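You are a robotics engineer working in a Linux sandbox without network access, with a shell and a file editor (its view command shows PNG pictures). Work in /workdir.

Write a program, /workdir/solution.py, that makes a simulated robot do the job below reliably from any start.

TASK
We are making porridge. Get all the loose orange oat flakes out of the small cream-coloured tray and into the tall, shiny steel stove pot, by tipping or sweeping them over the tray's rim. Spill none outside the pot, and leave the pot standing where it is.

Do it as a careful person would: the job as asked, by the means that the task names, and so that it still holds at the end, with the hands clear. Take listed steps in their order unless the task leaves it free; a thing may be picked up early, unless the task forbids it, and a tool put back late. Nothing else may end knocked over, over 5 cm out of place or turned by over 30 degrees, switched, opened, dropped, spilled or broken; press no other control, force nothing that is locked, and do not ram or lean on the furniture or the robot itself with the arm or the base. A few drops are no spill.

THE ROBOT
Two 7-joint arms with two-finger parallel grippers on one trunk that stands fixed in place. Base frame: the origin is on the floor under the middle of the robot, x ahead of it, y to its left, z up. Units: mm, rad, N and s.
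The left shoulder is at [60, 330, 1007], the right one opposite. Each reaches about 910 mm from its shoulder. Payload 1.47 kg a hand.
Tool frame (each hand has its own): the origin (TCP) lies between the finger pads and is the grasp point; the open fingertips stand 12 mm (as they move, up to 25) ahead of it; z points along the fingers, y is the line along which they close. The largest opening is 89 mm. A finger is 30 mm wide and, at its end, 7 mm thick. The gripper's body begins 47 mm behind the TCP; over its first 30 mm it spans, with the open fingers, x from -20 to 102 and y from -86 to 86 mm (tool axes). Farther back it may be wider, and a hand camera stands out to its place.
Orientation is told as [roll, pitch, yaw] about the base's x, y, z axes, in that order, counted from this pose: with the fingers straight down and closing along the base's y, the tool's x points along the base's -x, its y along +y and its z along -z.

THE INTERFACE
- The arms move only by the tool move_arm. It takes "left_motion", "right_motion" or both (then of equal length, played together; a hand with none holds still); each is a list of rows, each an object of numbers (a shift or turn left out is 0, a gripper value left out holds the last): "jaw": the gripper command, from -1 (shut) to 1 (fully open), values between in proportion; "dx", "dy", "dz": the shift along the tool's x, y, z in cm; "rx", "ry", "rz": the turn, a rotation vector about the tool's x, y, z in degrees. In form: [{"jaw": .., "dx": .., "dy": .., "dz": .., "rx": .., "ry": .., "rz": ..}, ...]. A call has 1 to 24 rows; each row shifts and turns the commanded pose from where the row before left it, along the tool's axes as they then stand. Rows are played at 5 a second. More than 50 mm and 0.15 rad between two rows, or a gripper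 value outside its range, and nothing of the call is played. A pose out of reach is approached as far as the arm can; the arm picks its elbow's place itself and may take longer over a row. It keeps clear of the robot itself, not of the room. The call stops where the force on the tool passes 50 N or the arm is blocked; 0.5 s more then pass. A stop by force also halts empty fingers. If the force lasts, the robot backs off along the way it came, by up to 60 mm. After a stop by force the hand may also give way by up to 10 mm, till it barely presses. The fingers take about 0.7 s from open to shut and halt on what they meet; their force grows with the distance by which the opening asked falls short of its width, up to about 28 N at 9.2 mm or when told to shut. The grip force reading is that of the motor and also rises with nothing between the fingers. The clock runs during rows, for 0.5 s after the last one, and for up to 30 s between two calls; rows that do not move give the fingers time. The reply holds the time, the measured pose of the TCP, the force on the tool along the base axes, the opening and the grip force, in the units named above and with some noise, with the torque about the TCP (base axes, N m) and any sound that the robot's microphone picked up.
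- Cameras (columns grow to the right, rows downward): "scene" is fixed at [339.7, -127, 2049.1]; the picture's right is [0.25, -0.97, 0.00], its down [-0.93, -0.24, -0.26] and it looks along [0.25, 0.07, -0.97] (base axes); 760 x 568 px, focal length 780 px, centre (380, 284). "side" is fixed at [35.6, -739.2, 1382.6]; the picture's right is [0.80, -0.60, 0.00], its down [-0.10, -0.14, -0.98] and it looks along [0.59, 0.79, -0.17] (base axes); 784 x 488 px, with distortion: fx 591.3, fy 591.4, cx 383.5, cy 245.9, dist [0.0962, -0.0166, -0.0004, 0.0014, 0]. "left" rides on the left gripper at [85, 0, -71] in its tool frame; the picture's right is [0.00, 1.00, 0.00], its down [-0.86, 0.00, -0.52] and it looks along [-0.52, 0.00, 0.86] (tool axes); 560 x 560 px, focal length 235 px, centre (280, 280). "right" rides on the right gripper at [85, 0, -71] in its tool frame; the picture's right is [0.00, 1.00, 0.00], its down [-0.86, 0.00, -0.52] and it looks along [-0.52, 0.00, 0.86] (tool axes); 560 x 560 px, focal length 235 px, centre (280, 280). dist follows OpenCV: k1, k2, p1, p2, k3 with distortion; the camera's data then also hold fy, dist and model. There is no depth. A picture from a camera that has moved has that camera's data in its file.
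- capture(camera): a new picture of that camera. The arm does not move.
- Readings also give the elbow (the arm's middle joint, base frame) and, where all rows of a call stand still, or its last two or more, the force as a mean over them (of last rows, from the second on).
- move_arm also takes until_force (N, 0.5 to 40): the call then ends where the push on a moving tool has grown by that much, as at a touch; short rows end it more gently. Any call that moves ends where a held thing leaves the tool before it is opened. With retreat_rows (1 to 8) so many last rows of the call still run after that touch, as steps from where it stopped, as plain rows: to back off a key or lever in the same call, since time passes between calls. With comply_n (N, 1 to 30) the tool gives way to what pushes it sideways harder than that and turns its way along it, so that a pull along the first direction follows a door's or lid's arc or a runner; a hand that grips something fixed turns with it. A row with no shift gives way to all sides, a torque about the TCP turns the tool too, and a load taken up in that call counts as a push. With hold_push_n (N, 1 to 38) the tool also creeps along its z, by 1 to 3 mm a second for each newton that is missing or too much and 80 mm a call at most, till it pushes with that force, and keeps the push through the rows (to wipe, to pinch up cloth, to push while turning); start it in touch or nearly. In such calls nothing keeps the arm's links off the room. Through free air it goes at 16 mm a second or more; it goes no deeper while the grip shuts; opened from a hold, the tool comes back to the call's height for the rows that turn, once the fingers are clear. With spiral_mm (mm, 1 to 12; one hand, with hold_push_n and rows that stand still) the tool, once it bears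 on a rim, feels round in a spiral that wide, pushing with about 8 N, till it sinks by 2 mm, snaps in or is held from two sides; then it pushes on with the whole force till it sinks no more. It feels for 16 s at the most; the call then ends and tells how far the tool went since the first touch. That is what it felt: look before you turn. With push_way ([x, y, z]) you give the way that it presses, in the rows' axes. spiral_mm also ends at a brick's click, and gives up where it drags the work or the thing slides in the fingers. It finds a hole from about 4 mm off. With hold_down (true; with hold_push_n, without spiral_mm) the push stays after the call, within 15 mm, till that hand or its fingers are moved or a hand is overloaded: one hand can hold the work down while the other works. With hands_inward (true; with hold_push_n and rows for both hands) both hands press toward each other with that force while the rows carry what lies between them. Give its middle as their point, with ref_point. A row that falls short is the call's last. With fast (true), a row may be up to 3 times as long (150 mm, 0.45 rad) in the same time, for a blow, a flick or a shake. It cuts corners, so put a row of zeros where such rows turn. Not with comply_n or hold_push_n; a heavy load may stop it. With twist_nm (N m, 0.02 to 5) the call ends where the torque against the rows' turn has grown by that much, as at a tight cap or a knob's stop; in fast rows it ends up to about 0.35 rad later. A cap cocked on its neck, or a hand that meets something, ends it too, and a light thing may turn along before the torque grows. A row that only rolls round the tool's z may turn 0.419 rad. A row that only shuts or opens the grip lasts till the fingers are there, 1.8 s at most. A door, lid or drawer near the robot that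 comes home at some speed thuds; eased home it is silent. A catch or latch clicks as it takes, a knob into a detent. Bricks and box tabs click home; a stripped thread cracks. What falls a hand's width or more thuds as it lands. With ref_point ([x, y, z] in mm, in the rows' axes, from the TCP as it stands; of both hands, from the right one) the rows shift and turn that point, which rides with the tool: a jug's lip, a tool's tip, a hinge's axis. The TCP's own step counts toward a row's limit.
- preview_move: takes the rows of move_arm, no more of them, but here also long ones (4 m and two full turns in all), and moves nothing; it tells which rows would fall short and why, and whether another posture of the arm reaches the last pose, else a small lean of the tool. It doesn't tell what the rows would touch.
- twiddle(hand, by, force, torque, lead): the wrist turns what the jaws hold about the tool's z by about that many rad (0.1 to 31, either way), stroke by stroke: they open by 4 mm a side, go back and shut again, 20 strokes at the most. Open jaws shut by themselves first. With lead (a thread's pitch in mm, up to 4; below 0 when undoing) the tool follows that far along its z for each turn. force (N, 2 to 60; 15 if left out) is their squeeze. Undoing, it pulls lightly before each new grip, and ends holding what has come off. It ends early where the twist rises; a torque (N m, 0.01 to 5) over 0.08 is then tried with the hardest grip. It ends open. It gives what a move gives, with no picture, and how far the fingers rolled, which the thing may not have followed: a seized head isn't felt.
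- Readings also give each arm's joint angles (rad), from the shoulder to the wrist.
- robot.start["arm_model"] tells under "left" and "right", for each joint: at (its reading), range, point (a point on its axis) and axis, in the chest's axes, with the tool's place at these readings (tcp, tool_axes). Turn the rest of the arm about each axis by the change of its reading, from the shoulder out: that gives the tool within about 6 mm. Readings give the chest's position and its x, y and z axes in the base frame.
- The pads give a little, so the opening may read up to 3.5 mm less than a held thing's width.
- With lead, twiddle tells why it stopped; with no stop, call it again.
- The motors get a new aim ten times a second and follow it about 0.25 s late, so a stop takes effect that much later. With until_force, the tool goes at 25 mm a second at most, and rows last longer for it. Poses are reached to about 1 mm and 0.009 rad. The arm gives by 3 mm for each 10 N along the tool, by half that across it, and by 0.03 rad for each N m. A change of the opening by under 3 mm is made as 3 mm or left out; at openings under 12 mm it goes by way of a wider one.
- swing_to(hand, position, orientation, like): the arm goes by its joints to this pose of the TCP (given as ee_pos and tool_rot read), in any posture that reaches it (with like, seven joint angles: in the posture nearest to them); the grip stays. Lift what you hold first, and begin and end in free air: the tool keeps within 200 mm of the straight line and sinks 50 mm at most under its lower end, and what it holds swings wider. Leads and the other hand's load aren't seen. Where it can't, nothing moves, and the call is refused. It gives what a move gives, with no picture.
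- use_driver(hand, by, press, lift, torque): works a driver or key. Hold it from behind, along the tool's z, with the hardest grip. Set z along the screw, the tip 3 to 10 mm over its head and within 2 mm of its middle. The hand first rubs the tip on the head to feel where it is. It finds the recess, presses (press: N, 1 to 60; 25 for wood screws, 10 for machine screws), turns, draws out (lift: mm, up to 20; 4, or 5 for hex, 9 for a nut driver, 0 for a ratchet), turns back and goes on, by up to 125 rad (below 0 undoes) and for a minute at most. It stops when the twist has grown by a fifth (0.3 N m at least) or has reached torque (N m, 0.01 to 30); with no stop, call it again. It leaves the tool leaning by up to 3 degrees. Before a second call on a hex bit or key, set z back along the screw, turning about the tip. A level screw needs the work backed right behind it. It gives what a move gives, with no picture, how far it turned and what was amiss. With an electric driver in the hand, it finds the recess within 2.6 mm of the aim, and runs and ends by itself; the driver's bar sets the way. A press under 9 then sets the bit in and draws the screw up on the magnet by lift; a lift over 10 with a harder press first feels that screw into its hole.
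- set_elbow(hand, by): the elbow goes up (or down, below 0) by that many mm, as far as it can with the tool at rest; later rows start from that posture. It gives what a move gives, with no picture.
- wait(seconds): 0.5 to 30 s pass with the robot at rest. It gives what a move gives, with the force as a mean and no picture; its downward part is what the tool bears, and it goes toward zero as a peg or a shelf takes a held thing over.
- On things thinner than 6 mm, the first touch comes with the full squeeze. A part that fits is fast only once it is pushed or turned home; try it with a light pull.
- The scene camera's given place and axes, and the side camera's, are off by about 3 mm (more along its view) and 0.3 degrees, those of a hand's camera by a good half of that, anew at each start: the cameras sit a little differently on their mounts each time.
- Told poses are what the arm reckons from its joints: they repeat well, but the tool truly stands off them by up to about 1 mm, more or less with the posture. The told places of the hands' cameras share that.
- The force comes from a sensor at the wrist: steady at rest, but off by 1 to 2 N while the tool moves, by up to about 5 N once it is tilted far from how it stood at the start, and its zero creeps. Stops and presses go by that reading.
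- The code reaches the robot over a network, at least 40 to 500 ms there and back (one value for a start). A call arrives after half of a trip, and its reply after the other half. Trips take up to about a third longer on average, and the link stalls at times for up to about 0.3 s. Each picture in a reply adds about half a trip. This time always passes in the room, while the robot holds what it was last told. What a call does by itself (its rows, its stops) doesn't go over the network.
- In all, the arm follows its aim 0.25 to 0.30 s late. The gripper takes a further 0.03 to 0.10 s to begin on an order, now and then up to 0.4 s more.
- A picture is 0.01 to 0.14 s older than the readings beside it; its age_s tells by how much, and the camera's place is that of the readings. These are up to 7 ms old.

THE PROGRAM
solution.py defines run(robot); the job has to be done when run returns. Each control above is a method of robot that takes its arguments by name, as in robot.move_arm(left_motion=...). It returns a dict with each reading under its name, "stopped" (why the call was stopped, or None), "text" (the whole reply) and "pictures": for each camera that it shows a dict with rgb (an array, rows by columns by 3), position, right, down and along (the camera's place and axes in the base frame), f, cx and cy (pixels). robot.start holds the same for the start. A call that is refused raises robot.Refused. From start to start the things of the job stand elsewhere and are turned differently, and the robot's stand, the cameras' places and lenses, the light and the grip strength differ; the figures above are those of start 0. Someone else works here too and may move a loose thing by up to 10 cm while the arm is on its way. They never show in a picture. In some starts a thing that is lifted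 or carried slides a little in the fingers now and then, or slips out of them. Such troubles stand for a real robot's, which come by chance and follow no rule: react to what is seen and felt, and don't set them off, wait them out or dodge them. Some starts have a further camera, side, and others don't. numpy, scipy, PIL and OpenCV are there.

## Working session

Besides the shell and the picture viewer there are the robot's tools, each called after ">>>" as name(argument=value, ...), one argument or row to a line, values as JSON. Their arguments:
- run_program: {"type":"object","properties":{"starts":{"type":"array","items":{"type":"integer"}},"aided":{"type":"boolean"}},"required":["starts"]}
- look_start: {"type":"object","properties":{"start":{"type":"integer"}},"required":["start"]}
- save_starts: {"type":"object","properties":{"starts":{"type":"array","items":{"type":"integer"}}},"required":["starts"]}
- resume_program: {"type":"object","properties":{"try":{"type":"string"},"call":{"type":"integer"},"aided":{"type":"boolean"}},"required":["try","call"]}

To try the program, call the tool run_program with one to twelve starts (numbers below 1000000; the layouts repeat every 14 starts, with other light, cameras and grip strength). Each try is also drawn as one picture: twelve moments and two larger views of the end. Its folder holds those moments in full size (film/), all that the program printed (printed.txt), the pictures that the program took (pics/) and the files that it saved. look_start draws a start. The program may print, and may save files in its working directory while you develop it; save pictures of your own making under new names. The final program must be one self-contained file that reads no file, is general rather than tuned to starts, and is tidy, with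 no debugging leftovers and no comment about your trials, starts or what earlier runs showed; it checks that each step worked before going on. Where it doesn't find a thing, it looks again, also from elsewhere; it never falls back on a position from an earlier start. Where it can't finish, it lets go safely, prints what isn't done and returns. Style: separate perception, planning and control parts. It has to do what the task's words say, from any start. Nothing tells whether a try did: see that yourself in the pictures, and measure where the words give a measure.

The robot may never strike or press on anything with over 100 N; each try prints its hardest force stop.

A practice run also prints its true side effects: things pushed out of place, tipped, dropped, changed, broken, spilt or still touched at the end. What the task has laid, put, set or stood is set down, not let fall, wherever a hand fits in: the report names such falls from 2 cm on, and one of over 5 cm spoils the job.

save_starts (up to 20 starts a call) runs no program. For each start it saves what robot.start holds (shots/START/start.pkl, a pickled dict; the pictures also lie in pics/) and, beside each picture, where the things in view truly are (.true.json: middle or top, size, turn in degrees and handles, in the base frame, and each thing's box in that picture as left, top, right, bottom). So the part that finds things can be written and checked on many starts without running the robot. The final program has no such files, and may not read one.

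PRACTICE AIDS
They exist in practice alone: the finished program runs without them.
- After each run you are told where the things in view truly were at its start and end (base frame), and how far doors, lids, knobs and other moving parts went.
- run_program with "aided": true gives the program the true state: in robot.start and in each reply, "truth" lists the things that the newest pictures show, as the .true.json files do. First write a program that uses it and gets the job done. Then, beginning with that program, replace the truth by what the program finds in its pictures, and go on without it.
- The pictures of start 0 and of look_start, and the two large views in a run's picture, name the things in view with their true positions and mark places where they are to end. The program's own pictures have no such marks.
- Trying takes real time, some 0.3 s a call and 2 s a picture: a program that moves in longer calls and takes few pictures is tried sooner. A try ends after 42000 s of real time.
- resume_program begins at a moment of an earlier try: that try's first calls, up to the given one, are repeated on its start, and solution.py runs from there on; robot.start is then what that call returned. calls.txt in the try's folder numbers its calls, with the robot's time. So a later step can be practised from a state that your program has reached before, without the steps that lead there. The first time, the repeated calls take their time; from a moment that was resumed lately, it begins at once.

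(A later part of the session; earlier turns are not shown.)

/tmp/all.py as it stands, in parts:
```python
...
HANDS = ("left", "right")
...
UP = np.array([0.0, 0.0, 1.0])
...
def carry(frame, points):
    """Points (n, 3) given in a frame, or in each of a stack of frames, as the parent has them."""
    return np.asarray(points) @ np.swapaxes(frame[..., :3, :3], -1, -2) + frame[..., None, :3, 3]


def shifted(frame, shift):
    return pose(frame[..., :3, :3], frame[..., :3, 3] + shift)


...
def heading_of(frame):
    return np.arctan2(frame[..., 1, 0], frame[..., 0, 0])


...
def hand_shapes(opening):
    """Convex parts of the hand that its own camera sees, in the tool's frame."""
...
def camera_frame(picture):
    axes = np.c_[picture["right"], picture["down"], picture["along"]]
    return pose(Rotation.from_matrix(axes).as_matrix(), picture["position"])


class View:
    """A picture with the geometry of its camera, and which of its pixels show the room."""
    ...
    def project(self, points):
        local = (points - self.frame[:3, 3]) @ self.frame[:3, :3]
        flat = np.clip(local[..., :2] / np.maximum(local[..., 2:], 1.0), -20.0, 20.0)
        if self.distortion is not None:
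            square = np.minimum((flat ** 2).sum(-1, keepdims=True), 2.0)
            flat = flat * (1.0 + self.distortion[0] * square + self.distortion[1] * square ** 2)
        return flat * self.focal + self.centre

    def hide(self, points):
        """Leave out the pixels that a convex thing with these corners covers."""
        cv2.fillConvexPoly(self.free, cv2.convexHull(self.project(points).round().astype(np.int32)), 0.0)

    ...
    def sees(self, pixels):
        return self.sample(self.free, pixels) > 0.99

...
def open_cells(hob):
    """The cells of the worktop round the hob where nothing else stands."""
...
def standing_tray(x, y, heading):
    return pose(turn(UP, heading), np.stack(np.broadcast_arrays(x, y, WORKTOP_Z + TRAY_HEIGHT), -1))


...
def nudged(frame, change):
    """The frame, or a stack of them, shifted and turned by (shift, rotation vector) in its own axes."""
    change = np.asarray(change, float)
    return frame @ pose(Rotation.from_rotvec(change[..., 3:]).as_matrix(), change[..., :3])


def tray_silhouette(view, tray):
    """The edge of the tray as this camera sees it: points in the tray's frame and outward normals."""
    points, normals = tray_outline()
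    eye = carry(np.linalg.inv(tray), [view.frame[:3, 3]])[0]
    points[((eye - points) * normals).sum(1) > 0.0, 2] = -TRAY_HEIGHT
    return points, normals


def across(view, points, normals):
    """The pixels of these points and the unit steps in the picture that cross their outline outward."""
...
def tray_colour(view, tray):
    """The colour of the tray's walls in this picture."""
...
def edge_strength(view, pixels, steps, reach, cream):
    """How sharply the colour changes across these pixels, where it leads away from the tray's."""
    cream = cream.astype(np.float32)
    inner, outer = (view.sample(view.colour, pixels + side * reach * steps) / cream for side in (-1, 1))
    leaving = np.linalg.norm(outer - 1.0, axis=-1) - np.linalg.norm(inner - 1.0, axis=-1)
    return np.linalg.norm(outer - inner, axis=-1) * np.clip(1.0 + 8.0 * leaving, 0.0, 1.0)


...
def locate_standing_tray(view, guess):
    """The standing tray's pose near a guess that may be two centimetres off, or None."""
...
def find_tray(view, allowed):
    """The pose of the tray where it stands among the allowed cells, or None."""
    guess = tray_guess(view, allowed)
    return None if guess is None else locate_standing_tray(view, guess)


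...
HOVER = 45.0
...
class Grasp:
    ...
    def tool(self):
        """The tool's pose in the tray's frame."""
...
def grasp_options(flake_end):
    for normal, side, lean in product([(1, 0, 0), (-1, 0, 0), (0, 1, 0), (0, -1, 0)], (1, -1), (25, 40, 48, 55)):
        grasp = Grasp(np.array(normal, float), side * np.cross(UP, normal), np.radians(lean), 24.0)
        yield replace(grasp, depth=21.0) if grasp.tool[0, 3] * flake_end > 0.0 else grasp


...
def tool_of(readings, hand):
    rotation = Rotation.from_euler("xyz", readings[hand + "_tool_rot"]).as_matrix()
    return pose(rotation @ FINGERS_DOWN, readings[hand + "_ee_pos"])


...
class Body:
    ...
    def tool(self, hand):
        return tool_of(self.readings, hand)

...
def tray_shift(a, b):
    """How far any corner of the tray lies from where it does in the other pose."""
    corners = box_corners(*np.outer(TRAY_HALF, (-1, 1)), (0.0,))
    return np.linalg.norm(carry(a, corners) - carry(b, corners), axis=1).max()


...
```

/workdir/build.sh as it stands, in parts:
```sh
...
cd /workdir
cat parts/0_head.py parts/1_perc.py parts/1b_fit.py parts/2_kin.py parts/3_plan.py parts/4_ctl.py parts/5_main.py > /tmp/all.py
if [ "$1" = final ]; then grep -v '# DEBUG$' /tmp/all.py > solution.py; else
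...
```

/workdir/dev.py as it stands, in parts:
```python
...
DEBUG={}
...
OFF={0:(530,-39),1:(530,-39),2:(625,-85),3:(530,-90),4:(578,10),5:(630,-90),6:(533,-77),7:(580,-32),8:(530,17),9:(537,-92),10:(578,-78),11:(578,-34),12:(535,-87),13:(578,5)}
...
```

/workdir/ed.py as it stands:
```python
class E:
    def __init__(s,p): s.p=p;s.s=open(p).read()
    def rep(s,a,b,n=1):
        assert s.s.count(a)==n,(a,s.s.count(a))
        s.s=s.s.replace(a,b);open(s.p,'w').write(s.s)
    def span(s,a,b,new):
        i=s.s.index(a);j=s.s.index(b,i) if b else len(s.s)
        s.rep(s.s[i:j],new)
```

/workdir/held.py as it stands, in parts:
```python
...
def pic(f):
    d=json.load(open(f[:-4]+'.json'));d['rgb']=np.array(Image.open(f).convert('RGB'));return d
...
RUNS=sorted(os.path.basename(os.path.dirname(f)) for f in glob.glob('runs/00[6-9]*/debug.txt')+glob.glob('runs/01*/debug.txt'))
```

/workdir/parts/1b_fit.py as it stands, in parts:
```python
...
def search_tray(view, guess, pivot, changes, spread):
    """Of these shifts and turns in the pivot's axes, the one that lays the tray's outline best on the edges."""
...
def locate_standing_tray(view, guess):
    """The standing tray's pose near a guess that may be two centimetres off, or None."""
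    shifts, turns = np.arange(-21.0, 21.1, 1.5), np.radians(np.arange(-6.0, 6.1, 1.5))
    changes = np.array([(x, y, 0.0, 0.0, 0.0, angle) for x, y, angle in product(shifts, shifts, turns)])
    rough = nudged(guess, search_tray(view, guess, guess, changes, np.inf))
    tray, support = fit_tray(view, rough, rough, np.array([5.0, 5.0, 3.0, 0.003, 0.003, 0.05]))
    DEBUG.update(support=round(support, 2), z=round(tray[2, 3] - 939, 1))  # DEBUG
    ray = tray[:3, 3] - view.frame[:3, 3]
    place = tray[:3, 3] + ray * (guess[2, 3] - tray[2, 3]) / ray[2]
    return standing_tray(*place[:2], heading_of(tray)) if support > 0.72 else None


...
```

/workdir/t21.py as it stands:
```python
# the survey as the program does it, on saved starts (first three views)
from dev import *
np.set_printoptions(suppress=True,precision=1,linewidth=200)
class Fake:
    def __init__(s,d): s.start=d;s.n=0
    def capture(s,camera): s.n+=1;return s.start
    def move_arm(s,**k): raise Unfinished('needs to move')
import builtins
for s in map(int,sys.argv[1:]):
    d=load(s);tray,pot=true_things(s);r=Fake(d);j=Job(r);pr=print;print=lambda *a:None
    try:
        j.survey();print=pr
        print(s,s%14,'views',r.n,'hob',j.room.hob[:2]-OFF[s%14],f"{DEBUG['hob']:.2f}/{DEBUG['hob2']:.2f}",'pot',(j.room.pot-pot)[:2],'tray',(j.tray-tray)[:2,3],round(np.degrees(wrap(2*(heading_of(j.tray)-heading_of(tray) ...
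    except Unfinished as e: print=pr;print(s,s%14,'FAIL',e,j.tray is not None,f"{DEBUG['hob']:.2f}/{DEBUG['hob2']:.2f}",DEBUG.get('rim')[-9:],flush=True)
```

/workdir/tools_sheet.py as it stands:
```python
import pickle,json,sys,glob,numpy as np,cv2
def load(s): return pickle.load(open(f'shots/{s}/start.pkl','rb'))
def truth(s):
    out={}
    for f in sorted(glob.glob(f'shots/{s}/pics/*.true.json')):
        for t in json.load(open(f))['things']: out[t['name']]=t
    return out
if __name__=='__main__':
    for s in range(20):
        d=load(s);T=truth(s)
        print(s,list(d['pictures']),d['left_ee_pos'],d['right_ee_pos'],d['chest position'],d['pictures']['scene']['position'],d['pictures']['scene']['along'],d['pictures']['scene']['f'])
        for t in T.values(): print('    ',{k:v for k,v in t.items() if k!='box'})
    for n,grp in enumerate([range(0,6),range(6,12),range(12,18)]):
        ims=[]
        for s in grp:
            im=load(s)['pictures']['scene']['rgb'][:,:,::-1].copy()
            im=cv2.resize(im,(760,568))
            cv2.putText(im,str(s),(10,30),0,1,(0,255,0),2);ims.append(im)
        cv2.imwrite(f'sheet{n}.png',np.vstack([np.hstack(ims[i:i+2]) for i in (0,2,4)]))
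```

View /workdir/v.png

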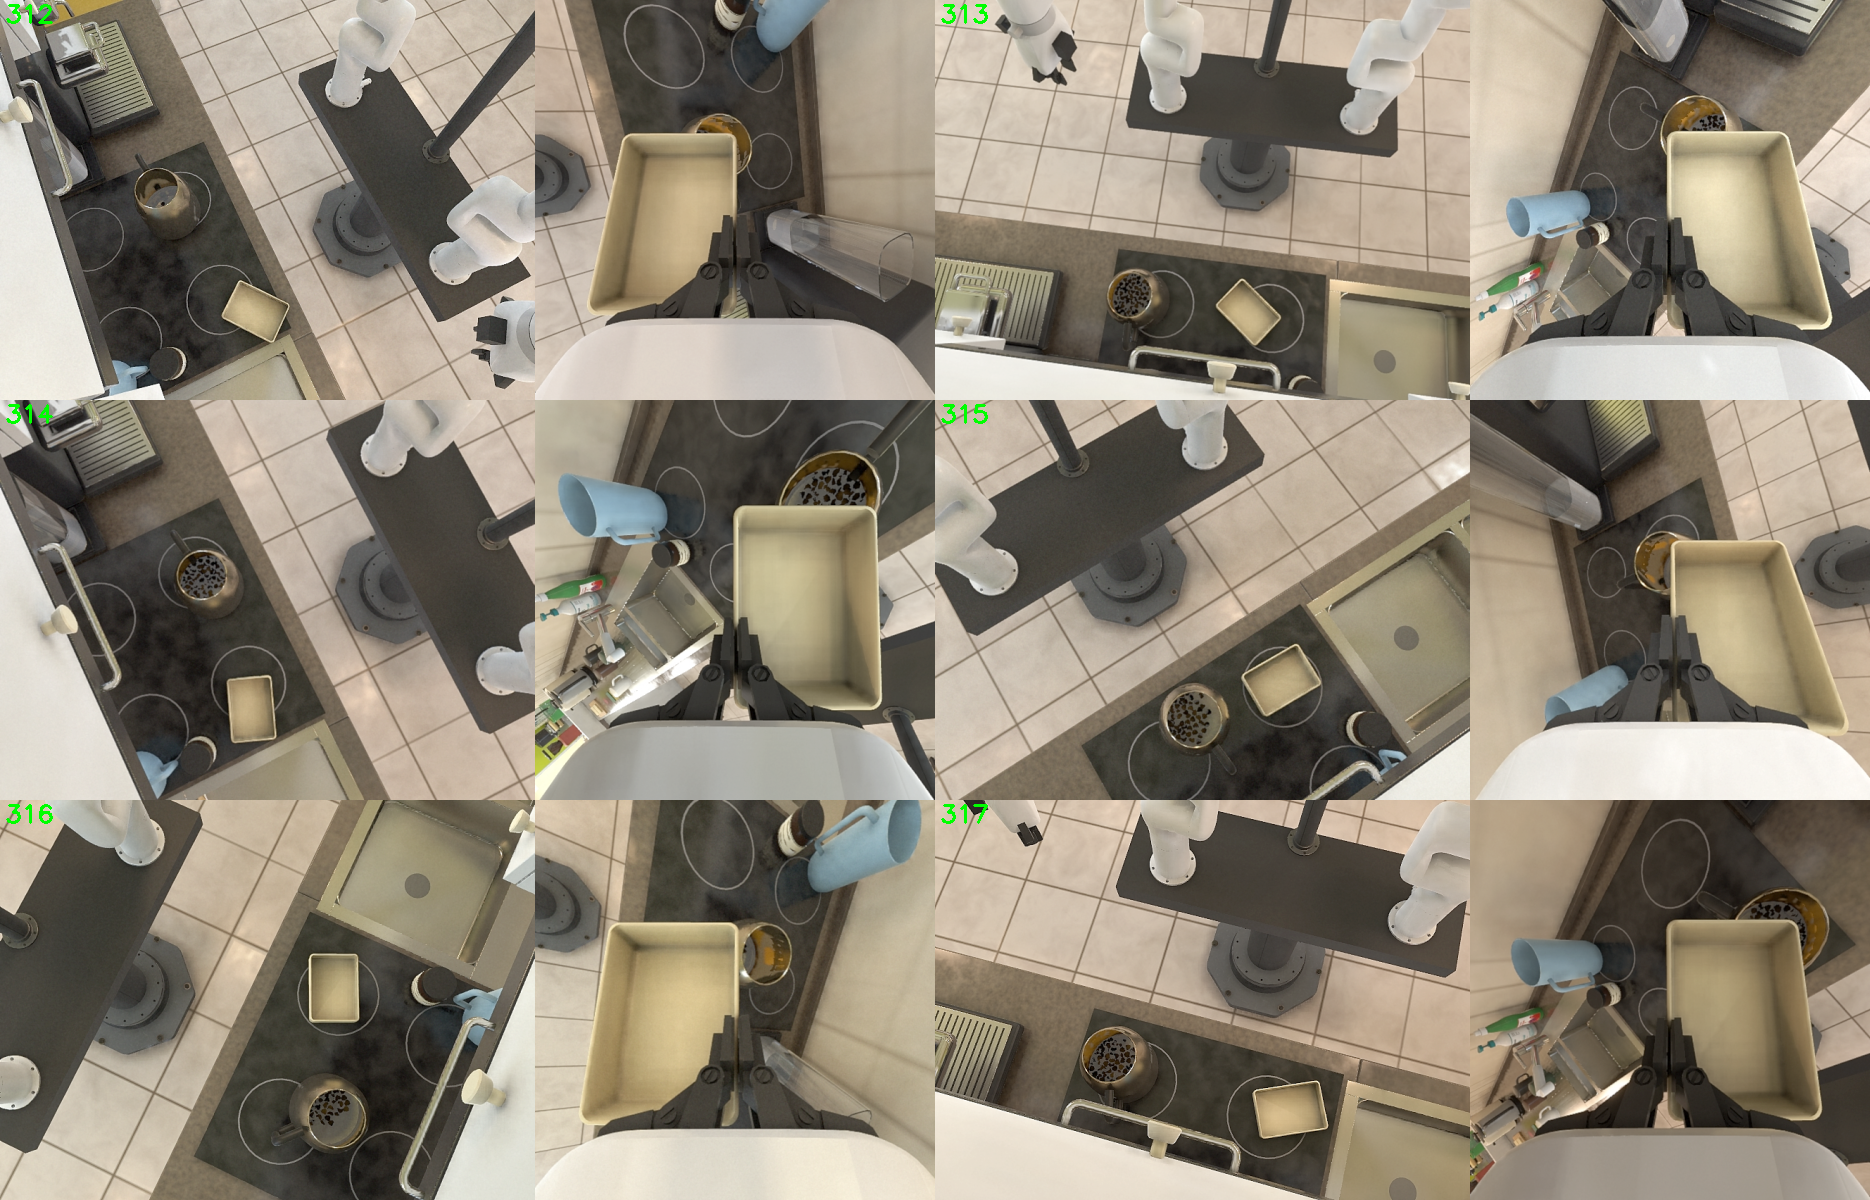

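View /workdir/v1.png

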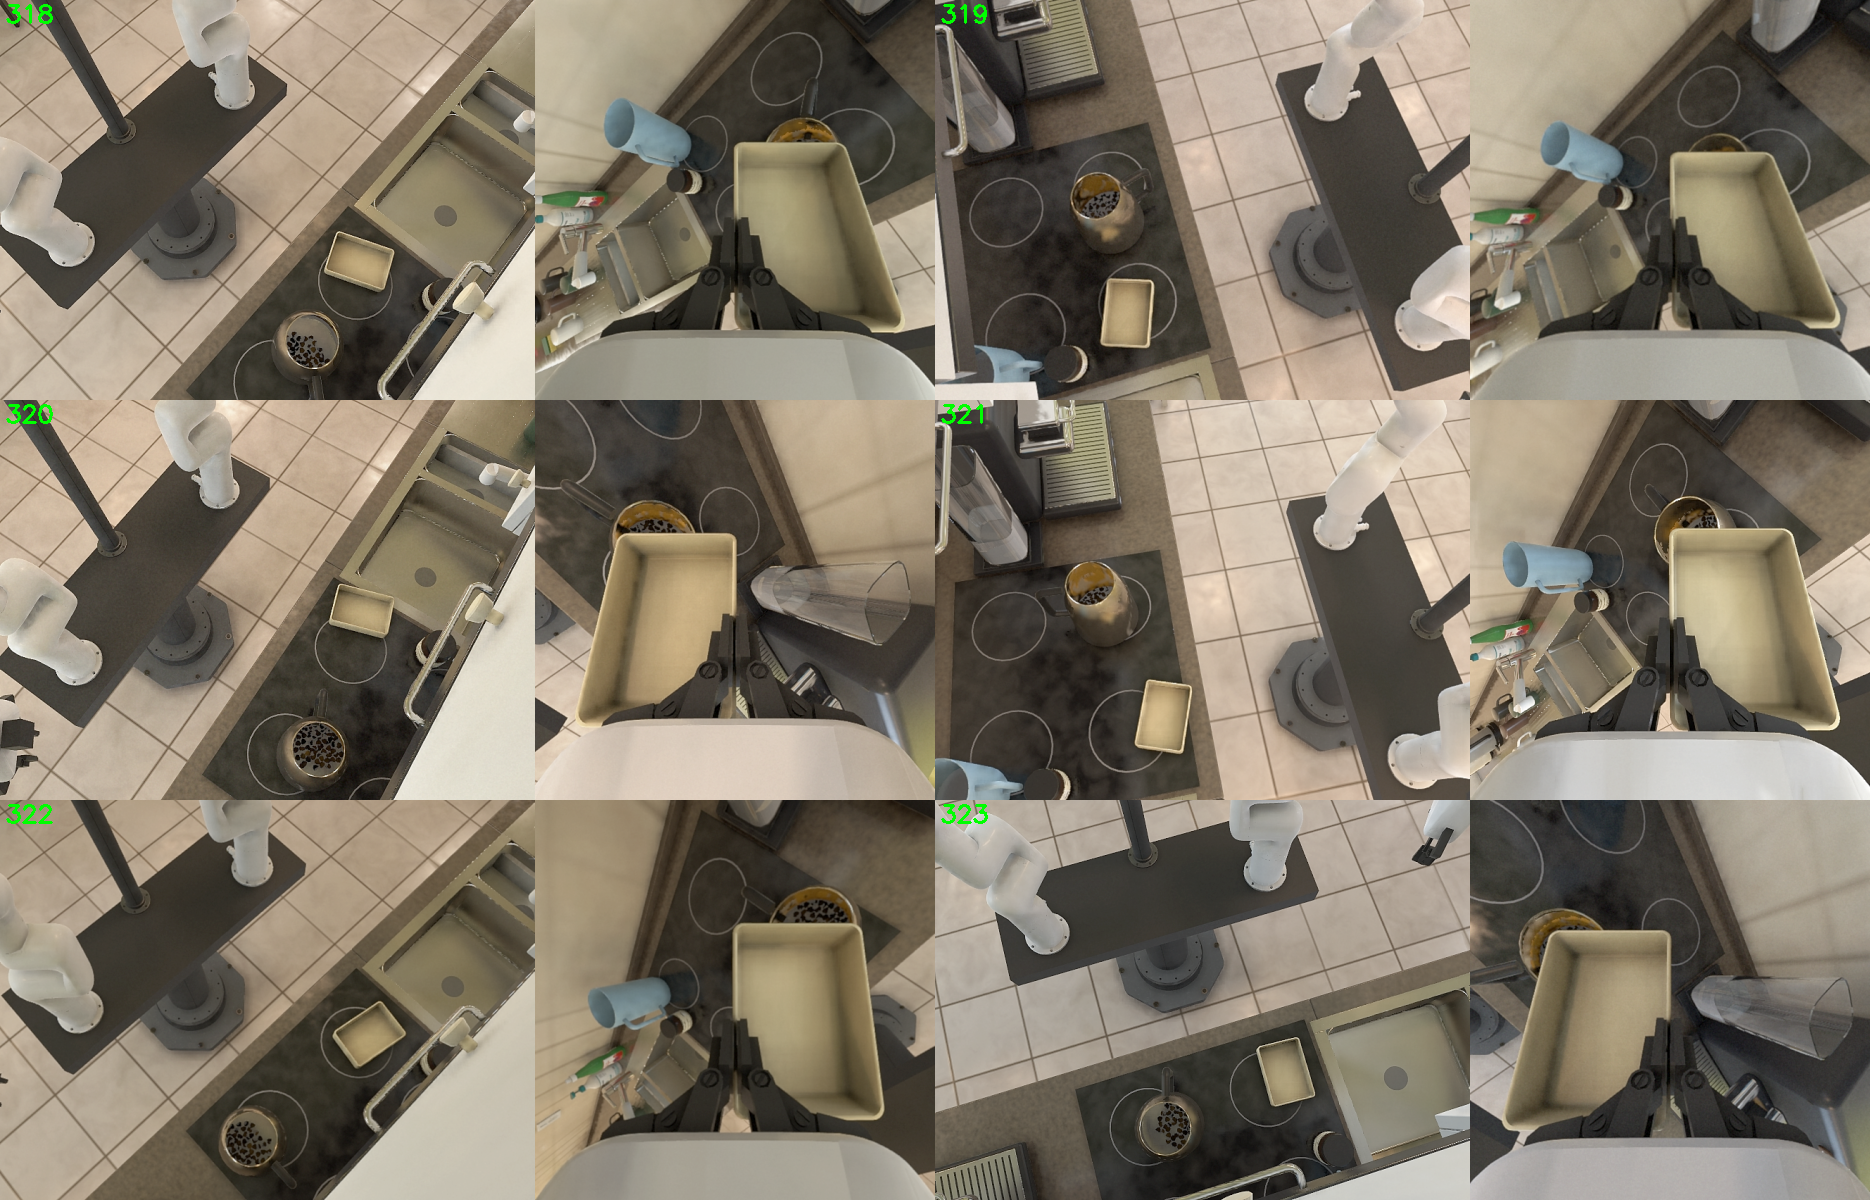

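```bash
cd /workdir && cat held.py dev.py | head -80; python3 - <<'EOF'
import cv2,numpy as np
d='runs/014_start323/pics/'
ims=[cv2.resize(cv2.imread(d+f),(750,560)) if 'scene' in f else cv2.imread(d+f) for f in ('001_scene.png','008_right.png','011_right.png','024_right.png','009_scene.png')]
top=np.hstack(ims[:2]+[ims[2]]);bot=np.hstack([ims[4],ims[3],cv2.imread(d+'026_right.png')])
cv2.imwrite('w.png',np.vstack([top,bot]))
EOF
```

```text
# offline sequences of held-tray views from earlier runs
from dev import *
import re,os
from PIL import Image
MOUNT=None
def pic(f):
    d=json.load(open(f[:-4]+'.json'));d['rgb']=np.array(Image.open(f).convert('RGB'));return d
def sequences(run):
    s=int(run.split('start')[1])
    st=load(s%14)
    mounts={h:np.linalg.inv(tool_of(st,h))@camera_frame(st['pictures'][h]) for h in HANDS}
    fs=[f for f in sorted(glob.glob(f'runs/{run}/pics/*.png')) if ('left' in f or 'right' in f) and not os.path.basename(f).startswith('000')]
    out=[];k=0;tilt=0;fe=0
    for l in open(f'runs/{run}/debug.txt'):
        w=l.split()
        if not w or l[0]==' ': continue
        if w[0]=='survey': fe=float(w[-2])
        if w[0]=='plan' and len(w)>1:
            a=[np.array(x.split(),float) for x in re.findall(r'\[([^\]]*)\]',l)[:3]]
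            g=Grasp(a[0],a[1],np.radians(a[2][0]),24.)
            if g.tool[0,3]*fe>0: g=replace(g,depth=21.)
            hand=w[1];tilt=0
        if w[0]=='tilt': tilt=float(w[1])
        if w[0]=='tray': k+=1
        if w[0]=='calibrate': out.append(dict(grasp=g,hand=hand,mount=mounts[hand],files=[(fs[k],0)]));k+=1
        if w[0]=='grip': out[-1]['files'].append((fs[k],tilt));k+=1
    assert k==len(fs),(run,k,len(fs))
    return out
def hand_view(f,mount,err):
    v=View(pic(f));v.tool=v.frame@np.linalg.inv(mount);v.frame=v.frame@pose(None,err)
    for sh in hand_shapes(3.0): v.hide(carry(v.tool,sh))
    return v
def calibrated(seq):
    grip=seq['grasp'].tool
    view=hand_view(seq['files'][0][0],seq['mount'],np.zeros(3))
    in_hand=locate_held_tray(view,np.linalg.inv(grip))
    tray,closing=view.tool@in_hand,view.tool[:3,1]
    error=UP*(WORKTOP_Z+TRAY_HEIGHT-tray[2,3])-closing*(in_hand@grip)[1,3]
    err=view.frame[:3,:3].T@error
    standing=standing_tray(*(tray[:3,3]+error)[:2],heading_of(view.tool@np.linalg.inv(grip)))
    return np.linalg.inv(view.tool)@standing,err
RUNS=sorted(os.path.basename(os.path.dirname(f)) for f in glob.glob('runs/00[6-9]*/debug.txt')+glob.glob('runs/01*/debug.txt'))
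import time,pickle,json,glob,sys
DEBUG={}
for f in ['0_head','1_perc','1b_fit','2_kin','3_plan','4_ctl','5_main']: exec(compile(open(f'/workdir/parts/{f}.py').read(),f,'exec'))
from tools_sheet import load,truth
OFF={0:(530,-39),1:(530,-39),2:(625,-85),3:(530,-90),4:(578,10),5:(630,-90),6:(533,-77),7:(580,-32),8:(530,17),9:(537,-92),10:(578,-78),11:(578,-34),12:(535,-87),13:(578,5)}
def true_things(s):
    T=truth(s);t=T['steel stove pot'];a=np.radians(t['yaw'])
    pot=np.r_[np.array(t['centre'][:2])-25.5*np.array([np.cos(a),np.sin(a)]),1094]
    t=T['nut tray'];return pose(turn(UP,np.radians(t['yaw'])),t['centre'][:2]+[939]),pot
def start_views(d):
    V={}
    for c in ('scene','left','right'):
        v=View(d['pictures'][c])
        if c!='scene':
            v.tool=tool_of(d,c)
            for sh in hand_shapes(d[c+'_gripper_width']): v.hide(carry(v.tool,sh))
        V[c]=v
    return V
```

View /workdir/w.png

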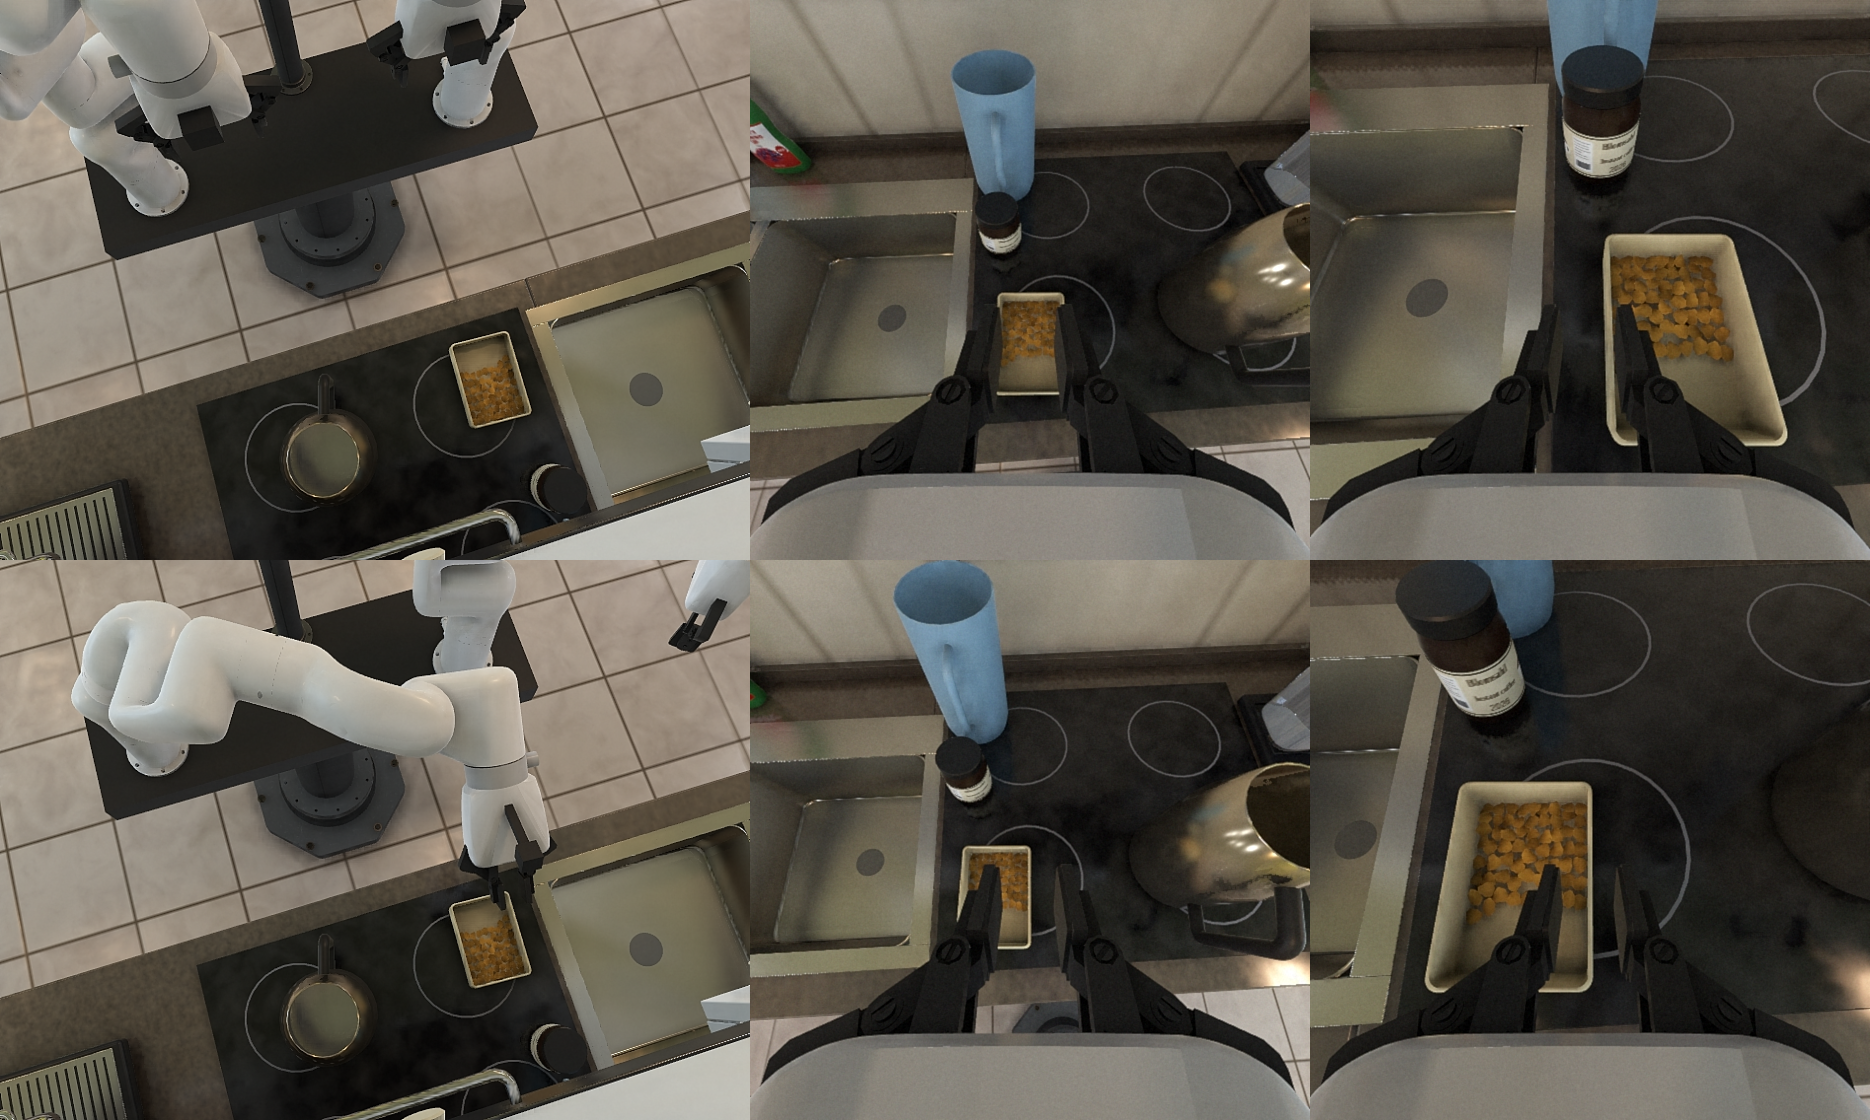

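```bash
cd /workdir && cat > t22.py <<'EOF'
from held import *
d='runs/014_start323/pics/'
st=load(323%14)
mount=np.linalg.inv(tool_of(st,'right'))@camera_frame(st['pictures']['right'])
def hv(f):
    v=View(pic(d+f));v.tool=v.frame@np.linalg.inv(mount)
    for sh in hand_shapes(28.0): v.hide(carry(v.tool,sh))
    return v
hob=np.r_[OFF[323%14],904.]
p=json.load(open(d+'000_scene.json'));p['rgb']=np.array(Image.open(d+'001_scene.png').convert('RGB'))
t=find_tray(View(p),open_cells(hob));print('scene',t[:2,3].round(1),np.degrees(heading_of(t)).round(1))
for f in ('008_right.png','011_right.png'):
    v=hv(f)
    pts,nr=tray_silhouette(v,t)
    pix=v.project(carry(t,pts));seen=v.sees(pix)
    print('seen per side',[(n,int((seen&(nr@n>.9)).sum())) for n in ([1,0,0],[-1,0,0],[0,1,0],[0,-1,0])])
    t2=locate_standing_tray(v,t);print(f,None if t2 is None else (t2[:2,3].round(1),np.degrees(heading_of(t2)).round(1),tray_shift(t,t2).round(1)),DEBUG['support'],DEBUG['z']);t=t2
EOF
python3 t22.py; grep -h '^tray' runs/013_start*/debug.txt runs/007*/debug.txt | head -80 | awk '{print}' | cut -c1-100 | tail -50
```

```text
scene [635.6 157.4] 176.8
seen per side [([1, 0, 0], 15), ([-1, 0, 0], 25), ([0, 1, 0], 0), ([0, -1, 0], 0)]
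008_right.png (array([633.6, 152.9]), np.float64(176.9), np.float64(5.1)) 1.0 4.9
seen per side [([1, 0, 0], 1), ([-1, 0, 0], 25), ([0, 1, 0], 35), ([0, -1, 0], 12)]
011_right.png (array([633.9, 157.1]), np.float64(177.0), np.float64(4.2)) 0.97 2.8
tray (array([672.6, 140.7]), np.float64(37.8)) 0.99 0.5
tray (array([672.6, 140.2]), np.float64(38.0)) 0.96 -0.6
tray (array([671.5, 139.8]), np.float64(37.9)) 1.0 1.5
tray (array([672.4, 139.8]), np.float64(37.7)) 0.92 0.4
tray (array([633.3, 149.4]), np.float64(18.4)) 0.89 5.2
tray (array([633.6, 150.2]), np.float64(18.5)) 0.96 3.3
tray (array([625.5, 149.1]), np.float64(71.8)) 1.0 2.5
tray (array([626.6, 149.3]), np.float64(71.8)) 0.97 1.4
tray (array([666.9, 132.7]), np.float64(79.8)) 1.0 -2.2
tray (array([667.1, 133. ]), np.float64(79.8)) 0.98 -1.9
tray (array([631., 158.]), np.float64(177.1)) 0.95 -0.5
tray (array([632.5, 159.1]), np.float64(176.9)) 0.93 -3.2
tray (array([698., 104.]), np.float64(165.3)) 1.0 3.6
tray (array([698.5, 103.2]), np.float64(165.3)) 0.93 1.8
tray (array([644.8, 151.9]), np.float64(8.1)) 0.99 2.9
tray (array([645.3, 151.9]), np.float64(8.2)) 0.96 2.0
tray (array([635.8, 155.8]), np.float64(177.5)) 1.0 -2.3
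tray (array([636.1, 157.3]), np.float64(177.4)) 0.95 -3.5
tray (array([699.4, 104.1]), np.float64(165.3)) 0.97 4.2
tray (array([699.9, 103.9]), np.float64(165.3)) 0.95 3.4
tray (array([645.5, 150.5]), np.float64(7.8)) 0.96 3.0
tray (array([646.6, 150.4]), np.float64(7.9)) 0.95 1.2
tray (array([641.8, 227.6]), np.float64(128.7)) 0.96 2.4
tray (array([642.3, 227.7]), np.float64(128.7)) 0.93 -0.7
tray (array([670., 197.]), np.float64(41.0)) 0.98 1.2
tray (array([670.5, 198.1]), np.float64(41.0)) 1.0 0.8
tray (array([671.8, 196.4]), np.float64(40.7)) 0.98 2.6
tray None 0.1 -2.8
tray (array([668.7, 106.2]), np.float64(41.3)) 0.98 2.6
tray (array([669. , 105.8]), np.float64(41.1)) 0.96 -0.4
tray (array([752.7,  -0.8]), np.float64(51.7)) 1.0 -0.0
tray (array([751.8,  -1.9]), np.float64(51.8)) 0.93 -3.6
tray (array([701. , 110.7]), np.float64(86.8)) 1.0 1.6
tray (array([700.8, 110.6]), np.float64(86.8)) 0.97 2.0
tray (array([642.9, 166.3]), np.float64(115.2)) 0.99 3.9
tray (array([643.4, 166.1]), np.float64(115.2)) 0.92 1.5
tray (array([613. , 200.6]), np.float64(42.8)) 0.97 3.0
tray (array([613.2, 201.8]), np.float64(42.7)) 0.86 2.5
tray (array([613.9, 203.8]), np.float64(42.4)) 0.99 1.4
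tray (array([614.2, 203.4]), np.float64(42.3)) 0.93 -0.3
tray (array([636.2,  99.3]), np.float64(113.6)) 0.91 1.6
tray (array([636.5,  99.9]), np.float64(113.5)) 0.94 0.5
tray (array([683.8, 103.8]), np.float64(21.8)) 1.0 -0.6
tray (array([683.4, 103.7]), np.float64(21.9)) 0.97 -2.0
tray (array([636.3, 149.3]), np.float64(17.9)) 1.0 -0.9
tray (array([636.1, 148.4]), np.float64(18.0)) 0.94 -1.7
tray (array([628.9, 149. ]), np.float64(71.9)) 1.0 -0.8
tray (array([627.9, 148.9]), np.float64(72.0)) 0.96 -1.7
tray (array([667.8, 136.6]), np.float64(79.7)) 0.98 5.0
tray (array([668.1, 135.9]), np.float64(79.7)) 0.98 3.5
```

>>> save_starts(
  starts=[323],
)

```text
shots/323: start.pkl, pics/000_scene.true.json, pics/000_right.true.json, pics/000_left.true.json, pics/000_side.true.json
```

```bash
cd /workdir && sed -i 's/load(323%14)/load(323)/' t22.py && cat >> t22.py <<'EOF'
t=find_tray(View(p),open_cells(hob))
v=hv('011_right.png')
g=[g for g in grasp_options(1.0) if abs((np.linalg.inv(t)@v.tool)[:3,:3]-g.tool[:3,:3]).max()<.05][0]
print('believed at hover',(shifted(v.tool,-UP*HOVER)@np.linalg.inv(g.tool))[:3,3].round(1))
v=hv('008_right.png')
points, normals = (part[::2] for part in tray_silhouette(v, t))
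_, steps = across(v, carry(t, points), (t[:3, 2], normals @ t[:3, :3].T))
for y in np.arange(-21,21.1,3):
    best=[]
    for x in np.arange(-6,6.1,1.5):
        pixels=v.project(carry(nudged(t,(x,y,0,0,0,0)),points));seen=v.sees(pixels)
        s=edge_strength(v,pixels,steps,2.0,tray_colour(v,t));best.append((round(float((s/(s+.3)*seen).sum()/(seen.sum()+8)),3),int(seen.sum())))
    print(y,max(best))
EOF
python3 t22.py
```

```text
scene [635.6 157.4] 176.8
seen per side [([1, 0, 0], 16), ([-1, 0, 0], 24), ([0, 1, 0], 0), ([0, -1, 0], 0)]
008_right.png (array([634.6, 171.1]), np.float64(177.0), np.float64(14.0)) 1.0 5.0
seen per side [([1, 0, 0], 4), ([-1, 0, 0], 25), ([0, 1, 0], 33), ([0, -1, 0], 35)]
011_right.png (array([633.9, 157.1]), np.float64(177.0), np.float64(14.1)) 0.96 2.8
believed at hover [640.5 268.  936.4]
-21.0 (0.435, 22)
-18.0 (0.499, 19)
-15.0 (0.536, 17)
-12.0 (0.531, 16)
-9.0 (0.538, 17)
-6.0 (0.53, 16)
-3.0 (0.531, 16)
0.0 (0.538, 17)
3.0 (0.53, 16)
6.0 (0.526, 16)
9.0 (0.529, 16)
12.0 (0.535, 17)
15.0 (0.517, 18)
18.0 (0.43, 23)
21.0 (0.383, 31)
```

```bash
cd /workdir && python3 - <<'EOF'
from ed import E
e=E('parts/1b_fit.py')
e.rep("search_tray(view, guess, guess, changes, np.inf))","search_tray(view, guess, guess, changes, np.array([8.0, 8.0, 1.0, 1.0, 1.0, 0.2])))")
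EOF
python3 t22.py | head -5; awk 'length>120 && !/DEBUG$/{print FILENAME": "FNR": "length}' parts/*.py
cat > t23.py <<'EOF'
# standing-tray fits in the recorded hand views, from disturbed guesses
from held import *
rng=np.random.default_rng(0);bad=0;n=0;worst=0
for run in [r for r in RUNS if r.startswith('013') or r.startswith('007')]:
    s=int(run.split('start')[1]);st=load(s%14)
    mounts={h:np.linalg.inv(tool_of(st,h))@camera_frame(st['pictures'][h]) for h in HANDS}
    fs=[f for f in sorted(glob.glob(f'runs/{run}/pics/*.png')) if ('left' in f or 'right' in f) and not os.path.basename(f).startswith('000')]
    L=[l for l in open(f'runs/{run}/debug.txt') if l.split() and l.split()[0] in('tray','calibrate','grip')]
    if len(L)!=len(fs): print('skip',run);continue
    for l,f in zip(L,fs):
        if not l.startswith('tray ('): continue
        x,y,h=map(float,re.findall(r'-?\d+\.\d*',l.replace('float64',''))[:3])
        hand='left' if 'left' in f else 'right'
        v=View(pic(f));v.tool=v.frame@np.linalg.inv(mounts[hand])
        for sh in hand_shapes(28.): v.hide(carry(v.tool,sh))
        t=standing_tray(x,y,np.radians(h))
        for r in (6,17):
            a=rng.uniform(0,6.3);g=standing_tray(x+r*np.cos(a),y+r*np.sin(a),np.radians(h+rng.uniform(-2,2)))
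            o=locate_standing_tray(v,g);n+=1
            e=np.inf if o is None else tray_shift(o,t)
            if e>3: bad+=1;print(run,os.path.basename(f),r,round(e,1),DEBUG['support'])
print(n,bad)
EOF
python3 t23.py; python3 t21.py 2>&1 | tail -8
```

```text
scene [635.6 157.4] 176.8
seen per side [([1, 0, 0], 16), ([-1, 0, 0], 24), ([0, 1, 0], 0), ([0, -1, 0], 0)]
008_right.png (array([633.8, 157.5]), np.float64(176.9), np.float64(1.9)) 1.0 4.9
seen per side [([1, 0, 0], 1), ([-1, 0, 0], 25), ([0, 1, 0], 35), ([0, -1, 0], 35)]
011_right.png (array([634., 157.]), np.float64(177.0), np.float64(0.5)) 0.98 2.8
007_start15 011_right.png 17 6.4 0.85
007_start18 008_left.png 17 3.4 0.78
007_start22 039_right.png 17 15.9 0.81
007_start23 011_right.png 17 3.2 0.77
007_start27 007_right.png 17 4.3 0.95
007_start28 010_right.png 17 inf 0.67
013_start304 008_right.png 17 inf 0.68
130 7
```

```bash
cd /workdir && cat t21.py; sed 's/^rng=/import inspect\n_s=search_tray\ndef search_tray(v,g,p,c,s): return _s(v,g,p,c,np.inf)\nimport dev\ndev.search_tray=search_tray\nrng=/' t23.py > t24.py && python3 t24.py
```

```text
# the survey as the program does it, on saved starts (first three views)
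from dev import *
np.set_printoptions(suppress=True,precision=1,linewidth=200)
class Fake:
    def __init__(s,d): s.start=d;s.n=0
    def capture(s,camera): s.n+=1;return s.start
    def move_arm(s,**k): raise Unfinished('needs to move')
import builtins
for s in map(int,sys.argv[1:]):
    d=load(s);tray,pot=true_things(s);r=Fake(d);j=Job(r);pr=print;print=lambda *a:None
    try:
        j.survey();print=pr
        print(s,s%14,'views',r.n,'hob',j.room.hob[:2]-OFF[s%14],f"{DEBUG['hob']:.2f}/{DEBUG['hob2']:.2f}",'pot',(j.room.pot-pot)[:2],'tray',(j.tray-tray)[:2,3],round(np.degrees(wrap(2*(heading_of(j.tray)-heading_of(tray))))/2,1),DEBUG['support'],'end',j.flake_end,DEBUG['tint'],flush=True)
    except Unfinished as e: print=pr;print(s,s%14,'FAIL',e,j.tray is not None,f"{DEBUG['hob']:.2f}/{DEBUG['hob2']:.2f}",DEBUG.get('rim')[-9:],flush=True)
007_start15 011_right.png 17 inf 0.67
007_start18 008_left.png 17 3.4 0.78
007_start22 035_right.png 17 6.2 0.74
007_start23 011_right.png 17 3.2 0.77
007_start27 007_right.png 17 4.3 0.95
013_start304 008_right.png 17 inf 0.68
013_start308 010_right.png 17 inf 0.66
130 7
```

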